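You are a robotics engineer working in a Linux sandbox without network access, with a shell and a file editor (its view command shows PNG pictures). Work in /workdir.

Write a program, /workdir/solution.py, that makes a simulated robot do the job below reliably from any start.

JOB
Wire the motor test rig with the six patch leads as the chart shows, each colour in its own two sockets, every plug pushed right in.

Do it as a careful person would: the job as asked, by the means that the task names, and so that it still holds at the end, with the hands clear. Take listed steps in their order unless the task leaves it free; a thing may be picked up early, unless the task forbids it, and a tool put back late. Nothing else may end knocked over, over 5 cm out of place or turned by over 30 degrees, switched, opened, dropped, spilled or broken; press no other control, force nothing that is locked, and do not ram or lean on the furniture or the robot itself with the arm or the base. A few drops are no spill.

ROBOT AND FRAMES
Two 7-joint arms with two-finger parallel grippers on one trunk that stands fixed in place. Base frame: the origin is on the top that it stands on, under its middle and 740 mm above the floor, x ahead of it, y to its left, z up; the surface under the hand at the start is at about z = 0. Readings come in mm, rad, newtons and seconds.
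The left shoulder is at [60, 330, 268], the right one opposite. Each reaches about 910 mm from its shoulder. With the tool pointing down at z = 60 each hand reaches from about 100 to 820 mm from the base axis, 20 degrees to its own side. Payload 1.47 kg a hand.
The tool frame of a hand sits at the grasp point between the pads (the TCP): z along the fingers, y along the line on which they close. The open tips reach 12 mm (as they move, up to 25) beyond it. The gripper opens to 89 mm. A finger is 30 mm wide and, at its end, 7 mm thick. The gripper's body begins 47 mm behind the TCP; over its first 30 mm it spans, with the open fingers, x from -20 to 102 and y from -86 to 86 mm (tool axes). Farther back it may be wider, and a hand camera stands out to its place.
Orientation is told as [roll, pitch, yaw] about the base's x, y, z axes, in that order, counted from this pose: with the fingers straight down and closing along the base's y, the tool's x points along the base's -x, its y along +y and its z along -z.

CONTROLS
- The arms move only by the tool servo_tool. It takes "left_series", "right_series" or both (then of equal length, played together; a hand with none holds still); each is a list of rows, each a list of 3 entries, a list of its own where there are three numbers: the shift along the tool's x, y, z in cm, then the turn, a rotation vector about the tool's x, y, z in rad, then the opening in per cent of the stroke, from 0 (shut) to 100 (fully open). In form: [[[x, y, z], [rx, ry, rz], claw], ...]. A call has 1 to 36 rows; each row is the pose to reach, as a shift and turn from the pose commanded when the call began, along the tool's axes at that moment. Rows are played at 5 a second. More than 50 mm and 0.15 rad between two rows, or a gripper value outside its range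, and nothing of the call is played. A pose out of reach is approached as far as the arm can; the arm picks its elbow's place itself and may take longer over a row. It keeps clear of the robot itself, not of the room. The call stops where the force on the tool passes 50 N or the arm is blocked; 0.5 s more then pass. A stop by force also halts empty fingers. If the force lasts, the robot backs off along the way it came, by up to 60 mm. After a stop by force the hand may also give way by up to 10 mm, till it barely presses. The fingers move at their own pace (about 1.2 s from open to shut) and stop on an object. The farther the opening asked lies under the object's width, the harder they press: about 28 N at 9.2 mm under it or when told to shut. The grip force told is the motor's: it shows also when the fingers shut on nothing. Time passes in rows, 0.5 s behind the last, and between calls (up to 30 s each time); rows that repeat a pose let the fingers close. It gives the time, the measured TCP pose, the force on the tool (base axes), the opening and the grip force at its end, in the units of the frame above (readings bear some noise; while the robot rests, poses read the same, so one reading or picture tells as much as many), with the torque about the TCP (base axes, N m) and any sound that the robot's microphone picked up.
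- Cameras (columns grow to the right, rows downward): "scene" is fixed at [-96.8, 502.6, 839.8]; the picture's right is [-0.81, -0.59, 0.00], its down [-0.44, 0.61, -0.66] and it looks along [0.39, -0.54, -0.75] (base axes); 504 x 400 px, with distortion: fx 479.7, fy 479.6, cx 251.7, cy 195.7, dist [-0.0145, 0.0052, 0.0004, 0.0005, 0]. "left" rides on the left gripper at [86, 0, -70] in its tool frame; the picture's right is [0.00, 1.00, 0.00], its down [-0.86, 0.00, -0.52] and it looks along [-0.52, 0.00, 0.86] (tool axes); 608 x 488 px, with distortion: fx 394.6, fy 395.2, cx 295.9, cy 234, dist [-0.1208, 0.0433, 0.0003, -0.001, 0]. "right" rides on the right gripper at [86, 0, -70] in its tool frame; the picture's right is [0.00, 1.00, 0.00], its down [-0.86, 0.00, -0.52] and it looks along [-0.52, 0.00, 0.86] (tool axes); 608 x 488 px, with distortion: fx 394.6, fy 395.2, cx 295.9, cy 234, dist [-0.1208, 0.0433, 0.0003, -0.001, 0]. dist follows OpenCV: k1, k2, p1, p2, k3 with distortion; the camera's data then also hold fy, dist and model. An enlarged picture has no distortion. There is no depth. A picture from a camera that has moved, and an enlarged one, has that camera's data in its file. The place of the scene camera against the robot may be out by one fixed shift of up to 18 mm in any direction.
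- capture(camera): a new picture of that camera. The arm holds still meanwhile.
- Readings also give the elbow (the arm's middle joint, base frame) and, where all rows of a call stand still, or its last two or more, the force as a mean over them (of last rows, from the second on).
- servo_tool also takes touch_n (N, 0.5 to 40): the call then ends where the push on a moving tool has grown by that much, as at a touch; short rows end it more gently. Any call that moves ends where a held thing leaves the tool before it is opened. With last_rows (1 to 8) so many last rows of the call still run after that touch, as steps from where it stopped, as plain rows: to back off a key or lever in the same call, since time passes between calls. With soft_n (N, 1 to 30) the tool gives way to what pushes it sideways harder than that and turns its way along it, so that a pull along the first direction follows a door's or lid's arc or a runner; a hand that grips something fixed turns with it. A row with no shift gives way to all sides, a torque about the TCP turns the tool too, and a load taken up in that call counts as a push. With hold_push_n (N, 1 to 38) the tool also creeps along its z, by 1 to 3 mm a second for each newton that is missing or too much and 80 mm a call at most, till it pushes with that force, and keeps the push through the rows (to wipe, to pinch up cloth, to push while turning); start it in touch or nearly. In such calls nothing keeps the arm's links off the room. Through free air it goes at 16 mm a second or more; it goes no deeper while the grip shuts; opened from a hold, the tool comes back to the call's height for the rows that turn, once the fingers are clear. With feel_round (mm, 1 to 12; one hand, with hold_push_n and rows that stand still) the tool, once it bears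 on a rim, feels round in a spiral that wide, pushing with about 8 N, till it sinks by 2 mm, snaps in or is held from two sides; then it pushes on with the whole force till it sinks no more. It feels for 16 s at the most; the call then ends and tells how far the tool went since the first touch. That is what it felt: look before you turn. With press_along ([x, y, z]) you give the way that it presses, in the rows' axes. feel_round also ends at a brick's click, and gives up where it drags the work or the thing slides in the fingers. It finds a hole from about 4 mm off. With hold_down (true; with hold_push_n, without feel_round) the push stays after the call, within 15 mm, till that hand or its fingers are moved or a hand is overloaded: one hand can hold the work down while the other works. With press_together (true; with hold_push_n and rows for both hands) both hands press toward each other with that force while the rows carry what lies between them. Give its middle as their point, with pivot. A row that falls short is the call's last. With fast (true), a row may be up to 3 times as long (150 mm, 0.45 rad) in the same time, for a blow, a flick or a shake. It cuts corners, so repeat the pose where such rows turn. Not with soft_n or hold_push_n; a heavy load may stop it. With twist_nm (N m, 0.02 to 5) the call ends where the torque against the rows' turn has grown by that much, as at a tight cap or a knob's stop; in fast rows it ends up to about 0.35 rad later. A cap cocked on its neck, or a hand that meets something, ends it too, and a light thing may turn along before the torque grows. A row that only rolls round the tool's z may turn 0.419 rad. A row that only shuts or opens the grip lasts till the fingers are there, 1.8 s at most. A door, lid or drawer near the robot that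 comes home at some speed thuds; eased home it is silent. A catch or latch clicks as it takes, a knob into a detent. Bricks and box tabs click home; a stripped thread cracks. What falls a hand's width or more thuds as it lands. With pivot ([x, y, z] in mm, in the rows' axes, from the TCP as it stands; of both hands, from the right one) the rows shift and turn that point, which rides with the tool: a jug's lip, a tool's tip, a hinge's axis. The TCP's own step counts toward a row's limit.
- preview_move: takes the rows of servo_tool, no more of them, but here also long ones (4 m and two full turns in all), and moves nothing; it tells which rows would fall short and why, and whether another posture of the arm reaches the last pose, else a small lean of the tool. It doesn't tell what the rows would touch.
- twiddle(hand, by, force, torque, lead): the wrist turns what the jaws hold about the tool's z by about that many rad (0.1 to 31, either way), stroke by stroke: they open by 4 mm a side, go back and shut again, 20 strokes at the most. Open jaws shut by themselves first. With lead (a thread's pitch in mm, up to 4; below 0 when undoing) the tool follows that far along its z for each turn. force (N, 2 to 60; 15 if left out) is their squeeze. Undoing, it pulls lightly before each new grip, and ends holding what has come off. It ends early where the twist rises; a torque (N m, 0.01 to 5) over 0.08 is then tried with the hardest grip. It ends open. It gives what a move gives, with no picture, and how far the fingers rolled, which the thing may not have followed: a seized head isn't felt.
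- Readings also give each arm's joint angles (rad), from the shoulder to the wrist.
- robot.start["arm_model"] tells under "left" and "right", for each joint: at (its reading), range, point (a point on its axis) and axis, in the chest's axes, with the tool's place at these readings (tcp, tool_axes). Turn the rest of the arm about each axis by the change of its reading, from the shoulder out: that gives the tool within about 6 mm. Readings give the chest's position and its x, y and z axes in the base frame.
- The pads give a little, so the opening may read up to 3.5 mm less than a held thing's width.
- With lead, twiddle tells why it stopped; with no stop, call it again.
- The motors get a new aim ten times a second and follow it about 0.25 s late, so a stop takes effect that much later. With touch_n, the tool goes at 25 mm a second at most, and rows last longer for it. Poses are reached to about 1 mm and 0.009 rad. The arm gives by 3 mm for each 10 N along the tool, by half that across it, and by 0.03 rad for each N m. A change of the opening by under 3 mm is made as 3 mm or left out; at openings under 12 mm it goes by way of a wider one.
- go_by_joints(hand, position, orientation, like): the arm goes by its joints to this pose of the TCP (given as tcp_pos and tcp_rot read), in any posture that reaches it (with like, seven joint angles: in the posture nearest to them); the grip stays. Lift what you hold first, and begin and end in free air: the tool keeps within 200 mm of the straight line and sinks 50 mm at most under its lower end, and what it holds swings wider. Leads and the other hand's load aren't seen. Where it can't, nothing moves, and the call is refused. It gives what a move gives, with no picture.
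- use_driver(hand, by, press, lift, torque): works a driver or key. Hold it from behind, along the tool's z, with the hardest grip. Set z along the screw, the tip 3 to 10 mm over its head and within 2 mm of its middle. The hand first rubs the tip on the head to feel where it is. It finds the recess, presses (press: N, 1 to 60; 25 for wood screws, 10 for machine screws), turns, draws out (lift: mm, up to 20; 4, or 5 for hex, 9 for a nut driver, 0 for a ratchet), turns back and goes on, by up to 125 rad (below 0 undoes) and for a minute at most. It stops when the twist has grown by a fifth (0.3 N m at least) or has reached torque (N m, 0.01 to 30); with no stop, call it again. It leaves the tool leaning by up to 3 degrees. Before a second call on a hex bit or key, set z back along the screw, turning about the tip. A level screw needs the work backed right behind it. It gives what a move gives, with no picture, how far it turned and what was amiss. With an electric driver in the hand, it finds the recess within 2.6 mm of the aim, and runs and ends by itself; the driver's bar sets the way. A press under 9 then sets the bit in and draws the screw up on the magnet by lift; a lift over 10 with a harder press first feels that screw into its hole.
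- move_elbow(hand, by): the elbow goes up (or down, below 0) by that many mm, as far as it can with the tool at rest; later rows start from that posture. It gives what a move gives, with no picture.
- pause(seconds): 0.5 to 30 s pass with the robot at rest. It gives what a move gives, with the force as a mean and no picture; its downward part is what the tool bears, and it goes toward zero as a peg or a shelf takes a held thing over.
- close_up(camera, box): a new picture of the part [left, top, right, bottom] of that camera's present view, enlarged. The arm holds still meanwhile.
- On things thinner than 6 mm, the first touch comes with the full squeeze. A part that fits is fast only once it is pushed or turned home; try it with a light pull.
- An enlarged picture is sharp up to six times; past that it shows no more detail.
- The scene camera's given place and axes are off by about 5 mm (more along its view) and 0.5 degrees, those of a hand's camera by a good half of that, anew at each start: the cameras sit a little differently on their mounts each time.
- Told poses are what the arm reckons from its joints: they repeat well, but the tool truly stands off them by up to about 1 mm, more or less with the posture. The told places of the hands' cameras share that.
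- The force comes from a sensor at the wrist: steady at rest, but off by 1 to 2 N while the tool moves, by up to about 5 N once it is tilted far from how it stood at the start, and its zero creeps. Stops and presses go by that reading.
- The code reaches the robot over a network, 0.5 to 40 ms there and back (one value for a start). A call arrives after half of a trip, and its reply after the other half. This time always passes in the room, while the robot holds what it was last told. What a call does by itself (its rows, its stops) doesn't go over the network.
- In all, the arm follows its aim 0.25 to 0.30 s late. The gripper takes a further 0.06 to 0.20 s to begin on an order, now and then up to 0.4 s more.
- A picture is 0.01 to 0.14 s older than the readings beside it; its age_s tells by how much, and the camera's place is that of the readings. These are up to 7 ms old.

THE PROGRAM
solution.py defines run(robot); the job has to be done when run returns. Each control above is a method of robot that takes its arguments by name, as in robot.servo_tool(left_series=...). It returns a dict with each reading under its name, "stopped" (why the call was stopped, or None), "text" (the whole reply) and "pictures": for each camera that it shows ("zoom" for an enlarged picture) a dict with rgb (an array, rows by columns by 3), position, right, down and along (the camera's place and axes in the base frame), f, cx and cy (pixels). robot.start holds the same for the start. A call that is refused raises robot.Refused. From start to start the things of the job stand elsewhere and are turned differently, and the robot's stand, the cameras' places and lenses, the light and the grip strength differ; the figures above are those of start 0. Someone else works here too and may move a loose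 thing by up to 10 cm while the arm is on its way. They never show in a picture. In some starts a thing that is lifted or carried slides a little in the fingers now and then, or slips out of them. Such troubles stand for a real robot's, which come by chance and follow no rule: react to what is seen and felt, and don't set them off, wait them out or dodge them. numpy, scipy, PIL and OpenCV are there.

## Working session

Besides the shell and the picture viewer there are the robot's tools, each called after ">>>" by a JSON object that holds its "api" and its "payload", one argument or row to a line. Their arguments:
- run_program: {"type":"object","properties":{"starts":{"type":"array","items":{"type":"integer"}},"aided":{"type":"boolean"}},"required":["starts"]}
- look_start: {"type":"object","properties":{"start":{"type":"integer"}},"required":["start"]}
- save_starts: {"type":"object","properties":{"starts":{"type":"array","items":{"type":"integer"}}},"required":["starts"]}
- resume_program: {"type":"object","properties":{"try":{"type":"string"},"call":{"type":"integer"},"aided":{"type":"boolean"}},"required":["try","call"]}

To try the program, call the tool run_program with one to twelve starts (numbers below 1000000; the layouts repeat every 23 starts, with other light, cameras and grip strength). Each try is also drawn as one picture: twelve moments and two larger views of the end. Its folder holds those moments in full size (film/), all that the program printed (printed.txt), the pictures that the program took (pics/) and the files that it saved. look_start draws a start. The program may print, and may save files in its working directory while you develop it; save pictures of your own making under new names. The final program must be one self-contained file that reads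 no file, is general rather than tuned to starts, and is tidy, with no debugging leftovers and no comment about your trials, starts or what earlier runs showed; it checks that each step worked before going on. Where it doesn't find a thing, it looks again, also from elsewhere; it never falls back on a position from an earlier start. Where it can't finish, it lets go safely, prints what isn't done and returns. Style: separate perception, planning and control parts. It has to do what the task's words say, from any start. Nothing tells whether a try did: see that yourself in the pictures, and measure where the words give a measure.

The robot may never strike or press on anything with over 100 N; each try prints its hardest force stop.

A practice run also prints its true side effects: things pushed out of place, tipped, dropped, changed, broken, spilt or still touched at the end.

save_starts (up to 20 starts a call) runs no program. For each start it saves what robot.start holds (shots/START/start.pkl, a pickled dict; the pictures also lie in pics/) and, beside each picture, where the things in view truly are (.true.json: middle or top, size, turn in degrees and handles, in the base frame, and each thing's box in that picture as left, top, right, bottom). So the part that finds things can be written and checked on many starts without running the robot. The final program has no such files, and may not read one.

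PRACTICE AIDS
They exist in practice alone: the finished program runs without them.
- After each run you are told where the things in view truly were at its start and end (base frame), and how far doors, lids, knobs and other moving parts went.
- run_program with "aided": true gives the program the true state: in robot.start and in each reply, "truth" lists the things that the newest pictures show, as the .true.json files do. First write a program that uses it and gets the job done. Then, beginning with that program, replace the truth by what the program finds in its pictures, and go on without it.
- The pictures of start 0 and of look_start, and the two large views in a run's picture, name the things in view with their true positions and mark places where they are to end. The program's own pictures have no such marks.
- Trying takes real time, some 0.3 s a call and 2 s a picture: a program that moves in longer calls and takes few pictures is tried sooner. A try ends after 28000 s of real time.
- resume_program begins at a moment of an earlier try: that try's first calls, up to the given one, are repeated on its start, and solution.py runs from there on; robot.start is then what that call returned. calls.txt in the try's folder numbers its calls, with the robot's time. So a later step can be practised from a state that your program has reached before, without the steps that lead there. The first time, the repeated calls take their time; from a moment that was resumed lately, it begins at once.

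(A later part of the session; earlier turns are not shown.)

```bash
cd /workdir; cat src/m_lookout.py src/e_zhang.py src/h_moves.py
```

```text
# ======================================================================
# Control: looking for the plugs, and measuring them
# ======================================================================

class Lookout:
    """Knows where the loose plugs were last seen, and which lead lay across which."""

    def __init__(self, cell):
        self.cell = cell
        spots = cell.rig.to_base(lifted(grid(np.arange(-320, 390, 40), np.arange(-500, 500, 40)), 0))
        spots = lifted(spots, cell.rig.height(spots))
        self.spots = spots[[cell.room.is_open_ground(spot + 400 * UP, spot + 5 * UP) for spot in spots]]
        racks = cell.rig.to_base(lifted(grid(np.linspace(-120, 120, 5), [-304, 304]), RACK_Z))
        self.hints = {colour: racks for colour in COLOURS}
        self.plugs = {colour: [] for colour in COLOURS}
        self.crossings, self.phantoms = set(), []

    def urgency(self, seated, reach):
        """For each spot, how far it is from where a plug that is still missing should be; inf if none can be there."""
        distances = np.full(len(self.spots), np.inf)
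        for colour, partners in seated.items():
            known = partners + [plug for plug in self.plugs[colour] if plug.score > SURE_SCORE]
            if len(known) < 2:
                here = cKDTree(self.hints[colour][:, :2]).query(self.spots[:, :2])[0]
                if known:
                    here[np.linalg.norm((self.spots - known[0].origin)[:, :2], axis=1) > LEAD_LENGTH + 10] = np.inf
                distances = np.minimum(distances, here)
        return np.where(distances < reach, distances, np.inf)

    def candidates(self, view, colours):
        """The plugs that a view seems to show, but for those that a closer look has not borne out."""
        return [(colour, plug) for colour, plug in find_plugs(view, self.cell.room, colours)
                if plug.score > (0.48 if colour in GREYS else 0.35)
                and not any(c == colour and np.linalg.norm((place - plug.middle)[:2]) < 10 for c, place in self.phantoms)]

    def note(self, view, seated):
        """Adds what a view shows to what is known."""
        for colour, plug in self.candidates(view, list(seated)):
            if all(13 < np.linalg.norm((plug.middle - partner.middle)[:2]) < 235 for partner in seated[colour]):
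                plugs = sorted(self.plugs[colour] + [plug], key=lambda p: -p.score)
                self.plugs[colour] = [p for i, p in enumerate(plugs)
                                      if all(np.linalg.norm((p.middle - q.middle)[:2]) > 13 for q in plugs[:i])][:3]
        self.crossings |= crossing_leads(view, self.cell.room, list(seated))

    def search(self, seated, reach):
        """Looks for the loose plugs of some colours within `reach` of where they should be.

        `seated` lists for each of these colours its plug that is home, if any."""
        arms, unseen = self.cell.arms, np.ones(len(self.spots), bool)
        for colour in seated:
            self.forget(colour)
        while np.isfinite(urgency := np.where(unseen, self.urgency(seated, reach), np.inf)).any():
            first = urgency.argmin()
            group = (np.linalg.norm(self.spots - self.spots[first], axis=1) < 300) & (urgency < urgency[first] + 95)
            unseen[first] = False
            try:
                hand = self.cell.aim_camera(self.spots[group], 380.0)
            except Setback:
                continue
            pose, eye = arms.poses[hand][None], arms.camera(hand).position
            shown = in_picture(pose, self.spots)[0] & ~self.cell.room.robot_hides(hand, arms.joints[hand][None], eye[None], self.spots)[0]
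            unseen[first] = shown[first]
            unseen &= shown | (np.linalg.norm(self.spots - self.spots[first], axis=1) > 45)
            while np.isfinite(urgency := np.where(unseen & shown, self.urgency(seated, reach), np.inf)).any():
                first = urgency.argmin()
                near = (np.linalg.norm(self.spots - self.spots[first], axis=1) < 110) & (urgency < urgency[first] + 95)
                view = arms.enlarged(hand, self.spots[near].mean(0), 112.0)
                self.note(view, seated)
                unseen &= ~(shown & view.contains(view.project(self.spots), 50))
                unseen[first] = False
        for colour, partners in seated.items():
            plugs = self.plugs[colour]
            self.plugs[colour] = [p for p in plugs if np.linalg.norm(p.origin - plugs[0].origin) < 235][:2 - len(partners)]
            if plugs:
                self.hints[colour] = np.array([plug.middle for plug in self.plugs[colour]])
        debug("search", " | ".join(c + "".join(" (%d,%d,%d)%.2f" % (*self.cell.rig.to_local(p.origin), p.score) for p in self.plugs[c]) for c in seated), [a + ">" + b for a, b in self.crossings if a in seated])

    def forget(self, colour):
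        self.plugs[colour] = []
        self.crossings = {pair for pair in self.crossings if colour not in pair}

    def close_views(self, place):
        """Enlarged views of a place: one from above, the others from different sides."""
        views = []
        for _ in range(3):
            try:
                views.append(self.cell.arms.enlarged(self.cell.aim_camera(place, 210.0, unlike=views), place, 48.0))
            except Setback:
                if len(views) < 2:
                    raise
        return views

    def measure(self, colour, rough):
        """The exact pose of a plug that was seen, and the leads round it."""
        views = self.close_views(rough.middle)
        salient, possible = zip(*(lead_maps(view, view.px_per_mm(rough.middle)) for view in views))
        middle = triangulate(views, [maps[colour] for maps in salient], rough.middle)
        middles = np.vstack([middle, middle + 3 * np.eye(3), middle - 3 * np.eye(3), rough.middle])
        plug = fit_plug(views, [maps[colour] for maps in possible], middles, 10)
        debug("measure", colour, plug=plug, views=views, rig=self.cell.rig)
        if plug.score < 0.3:
            self.phantoms.append((colour, rough.middle))
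        return settled(plug, self.cell.rig), Clutter(views, self.cell.rig, plug.middle, colour, plug)

    def measure_standing(self, colour, socket):
        """The exact pose of the plug in a socket, with a low score if there is none; and the leads round it."""
        middle = socket + 14 * UP
        views = self.close_views(middle)
        possible = [lead_maps(view, view.px_per_mm(middle))[1][colour] for view in views]
        plug = StandingPlugFitter(views, possible, middle).fit(socket)
        debug("standing", colour, plug=plug, views=views, rig=self.cell.rig)
        return plug, Clutter(views, self.cell.rig, middle, colour, plug)

    def measure_hanging(self, colour, holder, anchor, least, aside):
        """The plug that hangs at least so far below a point of a tool, and its cable, as they are once the tool has
        turned them before the other hand's camera. That looks from its own side, or `aside` rad from there."""
        cell, arms, hand = self.cell, self.cell.arms, other_hand(holder)
        top = carried(arms.poses[holder], anchor[None])[0]
        near = top - (least + HANG + 20) / 2 * UP
        toward = unit(level(heading(near - arms.kinematics[hand].shoulder) + aside) - 0.6 * UP)
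        cell.go_to_best(hand, *look_choices(cell.room, hand, near + grid([-40, 40], [-40, 40], [-45, 45]), 310.0, toward))
        turns = plan_turns(cell.room, holder, arms.poses[holder], top)
        if turns is None:
            raise Setback(f"the {holder} hand can't turn the lead")
        shots = []
        for pose in turns:
            arms.reach_through(holder, [pose])
            arms.wait(1.0)
            shots.append((arms.enlarged(hand, near, 105.0), arms.poses[holder]))
        views = [view.moved(*motion(pose, arms.poses[holder])) for view, pose in shots]
        plug, cable = find_hanging(views, colour, carried(arms.poses[holder], anchor[None])[0], least)
        debug("hanging", colour, (plug.middle - top).round(), plug=plug, views=views, rig=cell.rig, dump=(colour, [(v.position, v.axes) for v in views], carried(arms.poses[holder], anchor[None])[0]))
        if plug.score < 0.42:
            raise Setback(f"no plug is to be seen on the hanging {colour} lead")
        return plug, cable

    def others(self, plug):
        """The loose plugs but for one."""
        return [p for plugs in self.plugs.values() for p in plugs
                if p.score > SURE_SCORE and np.linalg.norm((p.middle - plug.middle)[:2]) > 8]

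# ======================================================================
# Perception: the plug at the lower end of a hanging lead
# ======================================================================

HANG = 165.0


def moved_parts(views):
    """For each of four views from one place: where it differs from most of the others."""
    logs = [log_colours(cv2.GaussianBlur(view.rgb, (0, 0), 1.0)) for view in views]
    masks = []
    for log in logs:
        changes = [log - other for other in logs if other is not log]
        changes = [np.minimum(np.abs(change), np.abs(change - np.median(change, (0, 1)))).max(-1) for change in changes]
        masks.append(sigmoid((np.median(changes, 0) - 0.05) / 0.012).astype(np.float32))
    return masks


def find_hanging(views, colour, anchor, least):
    """The plug that hangs at least so far below `anchor`, and points of its cable.

    The views are of a camera that stood still while the lead was moved, each placed as if it were the other way round."""
    near = anchor - HANG * UP
    scales = [view.px_per_mm(near) for view in views]
    possible = [lead_maps(view, scale)[1][colour] for view, scale in zip(views, scales)]
    masks = [moved * maybe for moved, maybe in zip(moved_parts(views), possible)]
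    points = near + grid(*[np.arange(-85, 86, 2.5)] * 2, np.arange(-45, HANG - least, 2.5))
    merit = np.ones(len(points))
    for view, mask, scale in zip(views, masks, scales):
        inside, around = (cv2.GaussianBlur(mask, (0, 0), radius * scale) for radius in (4.0, 20.0))
        merit *= sample(np.maximum(inside - around, 0), view.project(points)) + 0.08
    plugs = []
    while len(plugs) < 4 and not any(plug.score > 0.6 for plug in plugs):
        middle = points[merit.argmax()]
        merit[np.linalg.norm(points - middle, axis=1) < 10] = 0
        plugs.append(fit_plug(views, possible, np.vstack([middle, middle + 3 * np.eye(3), middle - 3 * np.eye(3)]), 10))
    plug = max(plugs, key=lambda p: p.evidence)
    return plug, hanging_cable(views, masks, plug, anchor)


def hanging_cable(views, masks, plug, anchor):
    """Points of the cable from a hanging plug's boot on, traced through what the masks show."""
    ways = np.array([unit(way) for way in grid(*[np.arange(-3, 4)] * 3) if np.abs(way).max() == 3])
    blurred = [cv2.GaussianBlur(mask, (0, 0), 1.2 * view.px_per_mm(plug.origin)) for view, mask in zip(views, masks)]
    trails, headings, merits = plug.boot_end[None, None], plug.boot[None], np.zeros(1)
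    for _ in range(22):
        ahead = trails[:, -1:] + 5.0 * ways
        shown = np.mean([sample(image, view.project(ahead)) for view, image in zip(views, blurred)], 0)
        toward = unit(anchor - trails[:, -1]) @ ways.T
        totals = merits[:, None] + shown ** 2 - 1.0 * (1 - headings @ ways.T) ** 2 + 0.1 * toward
        totals -= 3.0 * (segment_distance(ahead, plug.top, plug.tip) < BODY_RADIUS + 3)
        trail, way = np.unravel_index(np.argsort(-totals.ravel())[:40], totals.shape)
        trails = np.concatenate([trails[trail], ahead[trail, way][:, None]], 1)
        headings, merits = ways[way], totals[trail, way]
    return np.vstack([trails[0], np.linspace(trails[0, -1], anchor, 8)[1:]])


# ======================================================================
# Planning: moves through free air, and where to look from
# ======================================================================

SIGHT = unit(CAMERA_AXES @ [0.0, -0.22, 1.0])
JOINT_WEIGHTS = np.array([1.0, 1.0, 1.0, 1.0, 0.8, 0.8, 0.6])
SAFE_MARGIN = 20.0


def travel_cost(start, goals):
    change = np.abs(goals - start) * JOINT_WEIGHTS
    return change.max(-1) + 0.15 * change.sum(-1)


def tightness(margin):
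    """A cost that grows as a clearance shrinks."""
    return np.where(margin > 0, (np.maximum(45 - margin, 0) / 22) ** 2, np.inf)


def posture_costs(room, hand, joints):
    """The cost of going through free air to each posture."""
    return (0.6 * travel_cost(room.joints[hand], joints) + tightness(room.arm_margin(hand, joints, True))
            + room.refusal_costs(hand, joints))


def free_path(room, hand, goal, rng):
    """Postures that lead to the goal by straight joint moves, or None."""
    start = room.joints[hand]
    at_start, at_goal = room.arm_margin(hand, np.array([start, goal]), True) - 3

    def is_free(joints):
        need = np.minimum(np.clip(min(at_start, at_goal), 8.0, SAFE_MARGIN),
                          np.minimum(at_start + 40 * np.maximum(np.abs(joints - start).max(1) - 0.3, 0),
                                     at_goal + 40 * np.maximum(np.abs(joints - goal).max(1) - 0.3, 0)))
        return room.arm_margin(hand, joints, True) > need

    def clear(a, b):
        a, b = (x.copy() for x in np.broadcast_arrays(np.atleast_2d(a), np.atleast_2d(b)))
        good = np.ones(len(a), bool)
        for shares in (np.arange(1, 4) / 4, np.arange(1, 16, 2) / 16, np.r_[2:32:8, 6:32:8, 1:32:2] / 32):
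            if good.any():
                between = a[good, None] + shares[:, None] * (b - a)[good, None]
                good[good] = is_free(between.reshape(-1, 7)).reshape(-1, len(shares)).all(1)
        return good

    if clear(start, goal)[0]:
        return [goal]
    for attempt in range(1, 5):
        shares, spreads = rng.uniform(0, 1, (500, 1)) ** attempt, rng.uniform(0.1, 0.9, (500, 1))
        vias = start + shares * (goal - start) + spreads * rng.normal(size=(500, 7))
        vias = vias[room.arm_margin(hand, vias, True) > SAFE_MARGIN + 10]
        vias = vias[np.argsort(travel_cost(start, vias) + travel_cost(vias, goal))[:160 * attempt]]
        from_start, to_goal = clear(start, vias), clear(vias, goal)
        if (from_start & to_goal).any():
            return [vias[from_start & to_goal][0], goal]
        for first in vias[from_start][:25]:
            seconds = vias[to_goal][:25]
            linked = clear(first, seconds) if len(seconds) else np.zeros(0, bool)
            if linked.any():
                return [first, seconds[linked][0], goal]
    return None


def in_picture(poses, points):
    """For each pose, which points the hand camera shows clear of the open fingers."""
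    local = (points - carried(poses, CAMERA_PLACE[None])) @ (frames_of(poses) @ CAMERA_AXES)
    x, y = (local[..., i] / np.maximum(local[..., 2], 1.0) for i in range(2))
    return (np.abs(x) < 0.74) & (y > -0.58) & (y < 0.11)


def look_choices(room, hand, points, distance, toward=-UP, unlike=()):
    """Postures for a look at some points along about `toward`, with their costs; `unlike` lists earlier views."""
    points = np.atleast_2d(points)
    angles = grid([-0.4, 0.0, 0.4], np.arange(-1.05, 1.8, 0.35), np.arange(12) * np.pi / 6)
    poses = pose_with(CAMERA_PLACE + distance * SIGHT, points.mean(0), angles)
    sights = frames_of(poses) @ SIGHT
    costs = 5.0 * np.arccos(np.clip(sights @ toward, -1, 1)) ** 2 + 12.0 * (1 - in_picture(poses, points).mean(1))
    for earlier in unlike:
        before = unit(points.mean(0) - earlier.position)
        costs += 14.0 * np.maximum(0.5 - np.arccos(np.clip(sights @ before, -1, 1)), 0)
    best = np.argsort(costs)[:60]
    joints, numbers = room.kinematics[hand].postures(poses[best], room.joints[hand])
    numbers = best[numbers]
    if len(joints) == 0:
        return joints, np.zeros(0)
    hidden = room.robot_hides(hand, joints, carried(poses[numbers], CAMERA_PLACE[None])[:, 0], points)
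    return joints, costs[numbers] + 12.0 * hidden.mean(1) + posture_costs(room, hand, joints)


def side_look_choices(room, hand, held, pose):
    """Postures for a look at the plug that the other hand holds at a pose, about along the line on which it closes."""
    plug, closing = held.carried_to(pose), frames_of(pose)[:, 1]
    options = [look_choices(room, hand, [plug.tip, plug.tip - 10 * plug.pin], distance, unit(side * closing - 0.45 * UP))
               for distance in (260.0, 380.0) for side in (1, -1)]
    return np.vstack([joints for joints, _ in options]), np.concatenate([costs for _, costs in options])


def parking_choices(room, hand):
    """Upright postures that leave the bench to the other arm, with their costs."""
    arm = room.kinematics[hand]
    bearings = np.sign(arm.shoulder[1]) * arm.sense * np.array([0.0, 0.3, 0.6, 0.9])
    joints = np.array([[bearing, -0.45, 0.0, 1.5, 0.0, 1.9, 0.0] for bearing in bearings])
    joints[:, 6] = np.clip(room.joints[hand][6], -2.0, 2.0)
    return joints, 0.5 * (0.9 - np.abs(bearings)) + tightness(room.arm_margin(hand, joints, True))


def cleared_for(room, hand):
    """The room as it will be once the other arm is parked."""
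    other = other_hand(hand)
    joints, costs = parking_choices(room.with_posture(hand, parking_choices(room, hand)[0][-1]), other)
    return room.with_posture(other, joints[costs.argmin()])
```

```bash
cd /workdir; cat src/j_carry.py src/j_pair.py
```

```text
# ======================================================================
# Planning: the way of one hand with what it holds
# ======================================================================

CABLE_LENGTH = 176.0
LEAD_LENGTH = CABLE_LENGTH + 2 * BOOT_END
CARRY_Z, ENTRY_RISE = 300.0, 130.0
SHOULDER_X, SHOULDER_Y, ELBOW_ROOM = 60.0, 330.0, 255.0
YAWS = np.arange(24) * np.pi / 12
UPRIGHT = np.c_[np.zeros((len(YAWS), 5)), YAWS]


def upright_angles(pin, yaws):
    """Roll, pitch and yaw of the tool that point a pin, given in the tool's axes, straight down."""
    x, y, z = TOOL_DOWN @ pin
    return np.stack(np.broadcast_arrays(np.arctan(y / z), np.arctan2(x, np.hypot(y, z)), yaws), -1)


class Line:
    """A way for the thing held. A corner is a place, the share of the hand's twist that is done by then, and the
    shares that the hand has there of its first and of its last lean."""

    def __init__(self, corners, spacing=45.0):
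        corners = np.array([np.r_[corner] for corner in corners], float)
        steps, self.corners = [corners[0]], [0]
        for a, b in itertools.pairwise(corners):
            count = int(np.ceil(max(np.linalg.norm((b - a)[:3]) / spacing, *np.abs(b - a)[3:] * [14, 4, 4], 1)))
            steps += list(np.linspace(a, b, count + 1)[1:])
            self.corners.append(len(steps) - 1)
        self.points, self.twisted, self.first, self.last = np.split(np.array(steps), [3, 4, 5], 1)

    def routes(self, starts, last_leans, spins):
        """The tool's poses along the line, from each pose at which it has hold of the line's first point."""
        held = in_tool(starts, self.points[:1])[:, 0]
        leans, twists = lean_and_twist(starts)
        frames = (turn(self.first * leans[:, None] + self.last * last_leans[:, None])
                  @ turn((twists[:, None, None] + self.twisted * spins[:, None, None]) * UP) @ TOOL_DOWN)
        return pose_of(self.points - np.einsum("nkij,nj->nki", frames, held), frames)


def cramp(point):
    """How much farther ahead a point would have to be for an upright hand to have room there, clear of the shoulders."""
    return max(SHOULDER_X + np.sqrt(max(ELBOW_ROOM ** 2 - (abs(point[1]) - SHOULDER_Y) ** 2, 0)) - point[0], 0.0)


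def aloft(point):
    """A place high above a point, but not too close to the robot."""
    return np.array([max(point[0] + cramp(point), 260.0), point[1], max(point[2], CARRY_Z)])


def peel_corners(place, far_end):
    """Corners that lift a lead off its ground by one place without dragging it; `far_end` is its other plug.

    A plug that stands in a hole of the rack is drawn out slantwise, in line with its boot and pin, lest it wedge."""
    def corner(point, twist, lean):
        point = point + [min(cramp(point), 0.5 * max(point[2] - 60, 0)), 0, 0]
        return point, twist, np.clip(cramp(point) / 70, lean, 1), 0

    if far_end is None:
        return [(place, 0, 1, 0), (place + 28 * UP, 0, 1, 0), corner((place + aloft(place)) / 2, 0, 0.7),
                (aloft(place), 0.2, 0, 0)]
    span, standing = np.linalg.norm(place - far_end.origin), far_end.tilt < 0.3
    outward = unit(place - far_end.origin)
    pull = unit(unit(lifted(far_end.boot if standing else outward, 0)) + (1.55 if standing else 4.0) * UP)
    corners = [(place, 0, 1, 0), (place + 28 * UP - outward * np.clip(span - 195, 0, 8), 0, 1, 0)]
    if span > 120:
        corners.append(corner(far_end.origin + unit(outward + pull) * min(span, 185), 0, 0.5))
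    return corners + [corner(far_end.origin + 175 * pull, 0.05, 0), corner(far_end.origin + 245 * pull, 0.15, 0),
                      (aloft(far_end.origin + 245 * pull), 0.3, 0, 0)]


def socket_corners(socket):
    """Corners that bring a plug from above a socket into it, and take the hand away again."""
    return [(socket + height * UP, 1, 0, 1) for height in (PIN_TIP + 28, BODY_FOOT, BODY_FOOT + ENTRY_RISE)]


def lay_corners(place, landing, goal):
    """Corners that set the hanging end of a lead down on `landing`, and the end that is held on `goal`."""
    return [(place, 0, 1, 0), (aloft(place), 0.3, 0, 0), (lifted(landing, CARRY_Z), 1, 0, 0), (landing + 205 * UP, 1, 0, 0),
            (lifted(landing + 0.4 * (goal - landing), landing[2] + 130), 1, 0, 0), (goal + 45 * UP, 1, 0, 0)]


def socket_ends(room, held, socket, boot_costs, others):
    """For each of YAWS: the tool's pose with the held plug in the socket, and its cost."""
    ends = pose_with(held.origin, socket + (BODY_FOOT + 1.0) * UP, upright_angles(held.pin, YAWS))
    ends = raised(ends, np.maximum(PANEL_Z - carried(ends, HAND_POINTS)[..., 2].min(1), 0) + 0.1)
    boots = np.interp(heading(frames_of(ends) @ held.boot), YAWS, boot_costs, period=2 * np.pi)
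    return ends, boots + furniture_costs(room, ends) + plug_costs(ends, others)


def socket_reach(room, hand, socket):
    """For each of SLANTS and YAWS: the cost of the arm's reaching a socket with the tool turned so."""
    poses = pose_with(FINGER_END * UP, socket + 12 * UP, grid([0], SLANTS, YAWS))
    joints, numbers = room.kinematics[hand].postures(poses, room.joints[hand])
    costs = np.full(len(poses), np.inf)
    if len(joints):
        np.minimum.at(costs, numbers, 0.25 * tightness(room.arm_margin(hand, joints) - 5))
    return costs.reshape(len(SLANTS), -1)


class Carry:
    """A planned way of a hand along a line: the tool's poses, the arm's postures, and which start and end it has."""

    def __init__(self, hand, cost, line, route, postures, start, end):
        self.hand, self.cost, self.line, self.route, self.postures = hand, cost, line, route, postures
        self.start, self.end = start, end
        self.entry = None  # the posture from which the hand comes in to take hold
        self.held = None  # the plug that it then has, in the tool's axes

    def part(self, first, last):
        """The poses from one corner of the line to another."""
        return self.route[self.line.corners[first] + 1:self.line.corners[last] + 1]


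def cheapest(carries):
    return min(filter(None, carries), key=lambda carry: carry.cost, default=None)


def track(room, hand, joints, routes, least=0.0, lag=0.01):
    """Follows routes from postures as the servo would, while the clearance is above `least`: the postures, and the
    least clearance on the way."""
    postures, margins = np.repeat(joints[:, None], routes.shape[1], 1), np.full(len(joints), np.inf)
    for step in range(routes.shape[1]):
        alive = margins > least
        if not alive.any():
            break
        reached, error = room.kinematics[hand].approach(postures[alive, max(step - 1, 0)], routes[alive, step], 3)
        postures[alive, step] = reached
        margins[alive] = np.minimum(margins[alive], np.where(error < lag, room.arm_margin(hand, reached), -np.inf))
    return postures, margins


def best_carries(room, hand, line, joints, starts, costs, ends, end_costs, count=1):
    """The cheapest few ways along a line. There are, for each start, a posture, a pose, a cost and a choice of ends."""
    start, end, way = grid(range(len(joints)), range(end_costs.shape[1]), (0, 1)).astype(int).T
    leans, twists = lean_and_twist(ends)
    spins = wrap(twists[start, end] - lean_and_twist(starts)[1][start])
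    spins -= way * 2 * np.pi * np.where(spins < 0, -1, 1)
    totals = costs[start] + end_costs[start, end] + 0.06 * spins ** 2
    overturn = np.maximum(np.abs(joints[start, 6] - room.kinematics[hand].sense * spins) - 2.5, 0)
    ranks = (totals + overturn).reshape(len(joints), -1)
    ranks = (ranks + 0.1 * ranks.argsort(1).argsort(1)).ravel()
    order = np.argsort(ranks)[:min(np.isfinite(ranks).sum(), 2400)]
    found = []
    for batch in np.array_split(order, np.arange(300, len(order), 300)):
        if len(batch) == 0 or (len(found) == count and found[-1].cost < totals[batch].min() + 0.3):
            break
        routes = line.routes(starts[start[batch]], leans[start[batch], end[batch]], spins[batch])
        postures, margins = track(room, hand, joints[start[batch]], routes)
        trial = totals[batch] + 0.5 * tightness(margins - 5)
        for k in np.argsort(trial)[:count + 20]:
            if trial[k] < (found[-1].cost if len(found) == count else np.inf) and hand_is_clear(room, routes[k, 1:]):
                found.append(Carry(hand, trial[k], line, routes[k], postures[k], start[batch[k]], end[batch[k]]))
                found = sorted(found, key=lambda carry: carry.cost)[:count]
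    return found


def carries_on(room, hand, pose, line, ends=UPRIGHT, end_costs=np.zeros(len(YAWS)), count=1):
    """The cheapest few ways along a line for a hand that has hold already, at its present pose."""
    return best_carries(room, hand, line, room.joints[hand][None], pose[None], np.zeros(1), ends[None], end_costs[None], count)


def takings(room, hand, poses, costs, line, ends, end_costs, back=raised, count=1):
    """The cheapest few ways to come in to one of the poses, take hold there and follow a line."""
    joints, numbers = room.kinematics[hand].postures(poses, room.joints[hand])
    if len(joints) == 0:
        return []
    ways_in = back(poses[numbers, None], np.linspace(0, ENTRY_RISE, 4) * np.ones((len(joints), 1)))
    entries, margins = track(room, hand, joints, ways_in)
    costs = (costs[numbers] + 0.1 * travel_cost(room.joints[hand], entries[:, -1]) + 0.25 * tightness(margins)
             + room.refusal_costs(hand, entries[:, -1]))
    found = best_carries(room, hand, line, joints, poses[numbers], costs, ends[numbers], end_costs[numbers], count)
    for carry in found:
        carry.entry, carry.start = entries[carry.start, -1], numbers[carry.start]
    return found


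def plan_touch(room, hand, place, others):
    """The best way for a hand to come straight down on a place with the end of its shut fingers, or else
    slanting, with their lower edge; None if there is none."""
    best, present = None, pose_of(*(part[0] for part in room.kinematics[hand].forward(room.joints[hand][None])[:2]))
    for pitch in (0.0, 0.35, 0.7, -0.35):
        if best is None or best.cost > 2.0:
            angles = grid([0.0], [pitch], YAWS[::2])
            poses = pose_with(np.array([-np.sign(pitch) * FINGER_HALF_WIDTH, 0, finger_reach(0)]), place, angles)
            costs = (furniture_costs(room, poses) + plug_costs(poses, others) + 1.5 * abs(pitch)
                     + 0.15 * np.abs(wrap(poses[:, 5] - present[5])))
            line = Line([(place + height * UP, 0, 1, 0) for height in (0, 15, 30)])
            best = cheapest([best, *takings(room, hand, poses, costs, line, poses[:, None], np.zeros((len(poses), 1)))])
    return best


def plan_showing(room, hand, pose, held):
    """A pose near the present one in which to show a held plug to the other hand's camera: (cost, pose), or None."""
    best = None
    for spin in (0.0, 0.5, -0.5, 1.0, -1.0, 1.5, -1.5):
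        showing = pose_with(held.tip, held.carried_to(pose).tip + 12 * UP, pose[3:] + spin * UP)
        route = straight_route(pose, showing, 30.0)
        postures, margins = track(room, hand, room.joints[hand][None], route[None])
        if (best is None or best[0] > 4.5) and margins[0] > 3 and hand_is_clear(room, route):
            costs = side_look_choices(room.with_posture(hand, postures[0, -1]), other_hand(hand), held, showing)[1]
            option = (costs.min(initial=np.inf) + abs(spin), showing)
            best = option if best is None or option[0] < best[0] else best
    return best


def hand_is_clear(room, route):
    """Whether the hand keeps off the furniture; what it does with its fingertips right over a socket isn't judged."""
    points = carried(route, HAND_POINTS)
    sockets = cKDTree(room.rig.to_base(SOCKET_POINTS)[:, :2]).query(points[..., :2])[0]
    judged = (HAND_POINTS[:, 2] < 0) | (sockets > 40)
    return min(room.furniture_distance(points[judged]).min(), room.stand_distance(points).min() - 8) > 3.5


def arm_can_follow(room, hand, poses, least):
    """Whether an arm keeps a clearance above `least` on its way from where it is through some poses."""
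    route = np.vstack([poses[:1]] + [straight_route(a, b, 45.0) for a, b in itertools.pairwise(poses)])
    return track(room, hand, room.joints[hand][None], np.repeat(route, 2, 0)[None], least, 0.05)[1][0] > least

# ======================================================================
# Planning: two hands on one lead
# ======================================================================
# One hand lifts a lead by one end, the other takes the plug that then hangs below, and together they bring both
# plugs to their sockets. So no plug ever has to be picked up from among the modules.

GOOD_COST = 5.0
CATCH_Z, HOVER_Z = 275.0, PANEL_Z + PIN_TIP + 45
STEPS = np.arange(31)
ASIDE, SUNK, TURNED = (np.interp(STEPS, span, [0, 1]) for span in ([0, 15], [10, 30], [13, 28]))


def side_of(hand):
    return 1.0 if hand == "left" else -1.0


def top_place(hand):
    """Where a hand holds a lead up."""
    return np.array([350.0, 20.0 * side_of(hand), CATCH_Z + HANG])


def cable_course(a, b):
    """About where the cable lies between two seated plugs."""
    t = np.linspace(0, 1, 30)[:, None]
    reaches = np.arange(10, 200, 5.0)[:, None, None]
    curves = ((1 - t) ** 3 * a.boot_end + 3 * (1 - t) ** 2 * t * (a.boot_end + reaches * a.boot)
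              + 3 * (1 - t) * t ** 2 * (b.boot_end + reaches * b.boot) + t ** 3 * b.boot_end)
    lengths = np.linalg.norm(np.diff(curves, axis=1), axis=-1).sum(1)
    return curves[np.abs(lengths - CABLE_LENGTH).argmin()]


class Errand:
    """A lead's two sockets, by the hand that serves each, and how well its cable would lie for any two boot headings."""

    def __init__(self, rig, colour, names, seated, faults):
        self.colour, self.others = colour, [plug for name, plug in seated.items() if name not in names]
        self.names = dict(zip(HANDS, sorted(names, key=lambda name: -rig.sockets[name][1])))
        self.sockets = {hand: rig.sockets[name] for hand, name in self.names.items()}
        self.reaches = {}
        left, right = self.sockets.values()
        empty = np.array([rig.sockets[name][:2] for name in SOCKETS if name not in seated and name not in names]).reshape(-1, 2)
        natural = np.interp(np.linalg.norm(right - left), [105, 160], np.radians([75, 50]))
        offs = wrap(YAWS - heading(right - left)), wrap(YAWS - heading(left - right))
        bends = [0.6 * (np.abs(off) - natural) ** 2 + 5.0 * np.maximum(np.abs(off) - 1.75, 0) for off in offs]
        for bend, name in zip(bends, self.names.values()):
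            bend += sum(3.0 * np.exp(-(wrap(YAWS - failed) / 0.8) ** 2) for failed in faults[name])
        self.table = bends[0][:, None] + bends[1] + 0.8 * np.maximum(np.outer(*np.sin(offs)), 0)
        for i, j in np.ndindex(self.table.shape):
            course = cable_course(seated_plug(left, YAWS[i]), seated_plug(right, YAWS[j]))
            gaps = np.linalg.norm(course[:, None, :2] - empty, axis=-1).min(0)
            self.table[i, j] += 5.0 * np.exp(-(gaps / 27) ** 2).sum()
        self.table -= self.table.min()

    def serve_both(self, name):
        """Lets either hand serve one of the sockets."""
        if self.names["left"] != name:
            self.table = self.table.T
        socket = next(self.sockets[hand] for hand in HANDS if self.names[hand] == name)
        self.names, self.sockets = dict.fromkeys(HANDS, name), dict.fromkeys(HANDS, socket)
        self.table = np.add.outer(*[self.table.min(1)] * 2)

    def ends(self, room, hand, held, partner=None):
        """For each of YAWS: the pose of a hand with its plug in its socket, and the cost. That goes by the partner
        plug, or as if the other hand did its best."""
        table = self.table if hand == "left" else self.table.T
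        boots = table.min(1) if partner is None else table[:, int(round(heading(partner.boot) / YAWS[1])) % len(YAWS)]
        ends, costs = socket_ends(room, held, self.sockets[hand], boots - boots.min(), self.others)
        if hand not in self.reaches:
            self.reaches[hand] = socket_reach(cleared_for(room, hand), hand, self.sockets[hand])
        return ends, costs + self.reaches[hand][np.abs(SLANTS - ends[0, 4]).argmin()]


def plan_lift(room, hand, errand, plug, poses, costs, far_end):
    """The best way for a hand to take a plug at one of the poses and hold the lead up, such that it can go on to its socket."""
    ends, end_costs = map(np.array, zip(*(errand.ends(room, hand, plug.seen_from(pose)) for pose in poses)))
    line = Line(peel_corners(plug.origin, far_end) + [(top_place(hand), 0.6, 0, 0)] + socket_corners(errand.sockets[hand]))
    return cheapest(takings(room, hand, poses, costs, line, ends, end_costs))


def plan_pinch(room, hand, place, poses, costs, far_end):
    """The best way for a hand to take a cable at one of the poses and hold the lead up."""
    line = Line(peel_corners(place, far_end) + [(top_place(hand), 1, 0, 0)])
    ends = np.tile(UPRIGHT[::2], (len(poses), 1, 1))
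    return cheapest(takings(room, hand, poses, costs, line, ends, np.zeros(ends.shape[:2])))


def plan_turns(room, hand, pose, anchor):
    """Four poses, from the present one on, in which a hand shows a hanging lead from different sides; or None."""
    lean = lean_and_twist(pose)[0]
    line = Line([(anchor + 25 * (k % 2) * UP, k / 3, 1, 0) for k in range(4)])
    spins = np.array([2.6, -2.6, 1.8, -1.8])
    routes = line.routes(np.tile(pose, (4, 1)), np.tile(lean, (4, 1)), spins)
    postures, margins = track(room, hand, np.tile(room.joints[hand], (4, 1)), routes)
    costs = tightness(margins) + 0.1 * postures[:, -1, 6] ** 2 - np.abs(spins)
    return routes[costs.argmin(), line.corners] if np.isfinite(costs.min()) else None


def descent_line(place, socket):
    """From the air to a place over a socket, in steps that both hands take together; and on into the socket."""
    places = place + SUNK[:, None] * (lifted(socket, HOVER_Z) - place)
    return Line(list(zip(places, TURNED, 1 - TURNED, TURNED)) + socket_corners(socket), 70.0)


def waiting_line(descent, place, goal):
    """The way of the other hand meanwhile: round the first plug to one side of it, and down along with it."""
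    places = descent.points[:len(ASIDE)]
    before, after, share = place - places[0], goal - places[-1], ASIDE[:, None]
    offsets = (unit((1 - share) * unit(before) + share * unit(after) + share * (1 - share) * UP)
               * ((1 - share) * np.linalg.norm(before) + share * np.linalg.norm(after)))
    return Line(list(zip(places + offsets, ASIDE, 1 - ASIDE, ASIDE)), np.inf)


def waiting_place(socket, bearing):
    return socket + 105 * level(bearing) + 82 * UP


def winding(routes, held, far_ends, steep=0.45):
    """How much cable it takes, at each step of some routes, to get round the held plug toward the far end. A turn
    slips off where the cosine between the way there and the fingers is above `steep`."""
    axis = unit(held.pin + UP)
    side = unit(np.cross(axis, held.boot))
    ways = unit(np.einsum("...j,...jk->...k", far_ends - routes[..., :3], frames_of(routes)) - held.boot_end)
    angles, slips_off = np.arctan2(ways @ side, ways @ np.cross(side, axis)), ways @ axis > steep
    for step in range(1, angles.shape[-1]):
        wound = angles[..., step - 1] + wrap(angles[..., step] - angles[..., step - 1])
        angles[..., step] = np.where(slips_off[..., step], angles[..., step], wound)
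    bends = np.where(np.abs(angles) > np.pi, np.abs(angles), np.arccos(np.clip(ways @ held.boot, -1, 1)))
    return 13.0 * np.maximum(bends - 0.7, 0)


def strain_costs(routes, held, far_routes, far_held):
    """The cost of stretching the cable between two plugs that ride on two tools."""
    ends, far_ends = carried(routes, held.boot_end[None])[..., 0, :], carried(far_routes, far_held.boot_end[None])[..., 0, :]
    needed = np.linalg.norm(ends - far_ends, axis=-1) + winding(routes, held, far_ends) + winding(far_routes, far_held, ends)
    taut = CABLE_LENGTH - 10
    allowed = taut + np.maximum(needed[..., :1] + 5 - taut, 0) * np.clip(1.5 - np.arange(needed.shape[-1]) / 10, 0, 1)
    return (np.maximum(needed - allowed, 0).max(-1) / 9) ** 2


def catch_strain(catch, socket, root, side):
    """About the least cost of strain on the cable as a hand takes the plug that it has caught to its socket."""
    route = catch.route[:len(STEPS)]
    far_ends = np.array([waiting_line(catch.line, root, waiting_place(socket, side * np.pi / 2 + turned)).points
                         for turned in (-0.6, 0.0, 0.6)])
    return (np.maximum(winding(route, catch.held, far_ends)[:, 10:].max(1).min() - 25, 0) / 9) ** 2


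def plan_catch(room, holder, pose, errand, plug, cable):
    """How the hand that holds a lead at a pose is to offer the hanging plug, and how the other is to take it.

    Returns both carries, or None."""
    hand, arm = other_hand(holder), room.kinematics[other_hand(holder)]
    grasps, costs = hanging_grasps(plug, cable)
    helds = [plug.seen_from(grasp) for grasp in grasps]
    ends, end_costs = map(np.array, zip(*(errand.ends(room, hand, held) for held in helds)))
    best = None
    for x, y, z in ((370, 70, 0), (430, 40, 0), (310, 110, 0), (380, 110, -50), (400, 110, 30)):
        if best and best[1].cost < GOOD_COST - 1.5:
            break
        place = np.array([x, y * side_of(holder), CATCH_Z + z])
        offers = carries_on(room, holder, pose, Line([(plug.origin, 0, 1, 0), (place, 1, 1, 0)]), count=2 * len(YAWS))
        if not offers:
            continue
        poses = np.vstack([moved_poses(grasps, *motion(pose, offer.route[-1])) for offer in offers])
        offer, grasp = grid(range(len(offers)), range(len(grasps))).astype(int).T
        totals = costs[grasp] + np.array([0.5 * o.cost + 0.05 * o.postures[-1, 6] ** 2 for o in offers])[offer]
        wrists = drawn_back(poses, 250.0)[:, :3]
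        stretch = np.linalg.norm(wrists - arm.shoulder, axis=1)
        awkward = (np.maximum(np.abs(stretch - 470) - 150, 0) / 40 + np.maximum(70 - room.furniture_distance(wrists), 0) / 10
                   + np.maximum((wrists - place)[:, 1] * side_of(holder) + 60, 0) / 40)
        holding = room.kinematics[holder].spheres(np.array([o.postures[-1] for o in offers]))[offer]
        apart = np.min([arm.apart(carried(drawn_back(poses, back), arm.TOOL_SPHERES), arm.TOOL, holding, arm.WHOLE)
                        for back in np.linspace(0, ENTRY_RISE, 3)], 0)
        totals += 0.3 * tightness(apart - 25)
        kept = np.argsort(totals + awkward + end_costs[grasp].min(1))[:160]
        offer, grasp = offer[kept], grasp[kept]
        line = descent_line(place, errand.sockets[hand])
        for catch in takings(cleared_for(room, hand), hand, poses[kept], totals[kept], line, ends[grasp], end_costs[grasp],
                             drawn_back, 30):
            offered = offers[offer[catch.start]]
            postures = {holder: offered.postures[[-1, -1]], hand: np.array([catch.entry, catch.postures[0]])}
            catch.held = helds[grasp[catch.start]]
            catch.cost += (0.3 * tightness(room.arms_apart(postures).min() - 25)
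                           + catch_strain(catch, errand.sockets[hand], place + HANG * UP, side_of(holder)))
            if catch.cost < (best[1].cost if best else np.inf):
                best = offered, catch
    return best


def cable_root(plug):
    """About the last point of the cable that keeps to the boot's way."""
    return plug.boot_end + 10 * plug.boot


def plan_finish(room, hand, pose, held, errand, partner):
    """The way of the second plug from where it has waited: over its partner, to a place for a look, into its socket."""
    socket, place = errand.sockets[hand], held.carried_to(pose).origin
    showing = lifted(partner.origin + 95 * unit(socket - partner.origin), HOVER_Z - 10)
    over = partner.origin + 105 * unit(unit(place - partner.origin) + unit(showing - partner.origin) + 0.5 * UP)
    line = Line([(place, 0, 1, 0), (over, 0.5, 0.5, 0.5), (showing, 1, 0, 1)] + socket_corners(socket))
    carries = carries_on(cleared_for(room, hand), hand, pose, line, *errand.ends(room, hand, held, partner), 8)
    for carry in carries:
        wound = winding(carry.route[:line.corners[-2]], held, partner.boot_end, 0.85).max()
        carry.cost += min((max(wound - 30, 0) / 9) ** 2, 3.0)
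    return cheapest(carries)


def plan_descent(room, poses, helds, errand, first):
    """The cost and a carry for each hand, or None: the `first` goes from the air to its socket, the other to where it
    waits meanwhile, with room for the first to press its plug home."""
    second, socket = other_hand(first), errand.sockets[first]
    line = descent_line(helds[first].carried_to(poses[first]).origin, socket)
    ins = carries_on(cleared_for(room, first), first, poses[first], line, *errand.ends(room, first, helds[first]), 16)
    if not ins:
        return None
    waiting, onward = np.minimum(np.arange(len(line.points)), STEPS[-1]), heading(errand.sockets[second] - socket)
    routes, home = np.array([carry.route for carry in ins]), line.corners[-2]
    spheres = [room.kinematics[first].spheres(carry.postures) for carry in ins]
    pressing = socket + (50 + np.array([[0.0], [ENTRY_RISE]]) - Kinematics.TOOL_SPHERES[:4, 2])[..., None] * UP
    root = cable_root(helds[second].carried_to(poses[second]))
    pairs = []
    for bearing in side_of(second) * np.pi / 2 + np.radians([0, 35, -35, 70, -70, 105, -105]):
        way = level(bearing)
        leans, yaws = grid([0.0, 0.45, 0.9], YAWS[::2]).T
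        frames = turn(leans[:, None] * np.cross(UP, way)) @ turn(yaws[:, None] * UP) @ TOOL_DOWN
        costs = (0.8 * (leans == 0) + 0.7 * (1 + frames @ helds[second].boot @ unit(way + 0.5 * UP))
                 - 0.3 * np.cos(bearing - onward))
        aside, ends = waiting_line(line, root, waiting_place(socket, bearing)), pose_of(0 * frames[:, 0], frames)
        for wait in carries_on(cleared_for(room, second), second, poses[second], aside, ends, costs, 24):
            beside = room.kinematics[second].spheres(wait.postures)[waiting]
            strains = strain_costs(routes[:, :home], helds[first], wait.route[waiting[:home]], helds[second])
            above = np.linalg.norm(pressing[:, :, None] - beside[-1], axis=-1) - Kinematics.LINK_RADII - 58
            cramped = min(0.4 * tightness(above.min() - 15), 2.5)
            for carry, centres, strain in zip(ins, spheres, strains):
                gap = Kinematics.apart(centres, Kinematics.WHOLE, beside, Kinematics.WHOLE).min()
                pairs.append((carry.cost + wait.cost + 0.5 * tightness(gap - 15) + strain + cramped, carry, wait))
    best, least, tried = None, 30.0, []
    for cost, carry, wait in sorted(pairs, key=lambda pair: pair[0]):
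        if cost < least - 1.0 and len(tried) < 24 and tried.count(wait) < 2:
            tried.append(wait)
            finish = plan_finish(room.with_posture(second, wait.postures[-1]), second, wait.route[-1], helds[second],
                                 errand, helds[first].carried_to(carry.route[home]))
            if finish and cost + finish.cost < least:
                best, least = {first: carry, second: wait}, cost + finish.cost
    debug("descent", round(least, 1), len(ins), len(tried))
    return best and (least, best)


def plan_release(room, hand, pose, place, plug):
    """How a hand that holds a lead at `place` is to bring that end down beside the other hand, which holds `plug`."""
    away = heading(plug.origin - room.kinematics[other_hand(hand)].forward(room.joints[other_hand(hand)][None])[2][0, 4])
    options = []
    for bearing, rise in itertools.product((away, side_of(hand) * np.pi / 2, away + 0.6, away - 0.6), (0.0, 70.0, 110.0)):
        goal = plug.origin + np.sqrt(145 ** 2 - rise ** 2) * level(bearing) + rise * UP
        for carry in carries_on(room, hand, pose, Line([(place, 0, 1, 0), (goal, 1, 0, 0)])):
            carry.cost += rise / 60
            options.append(carry)
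    return cheapest(options)
```

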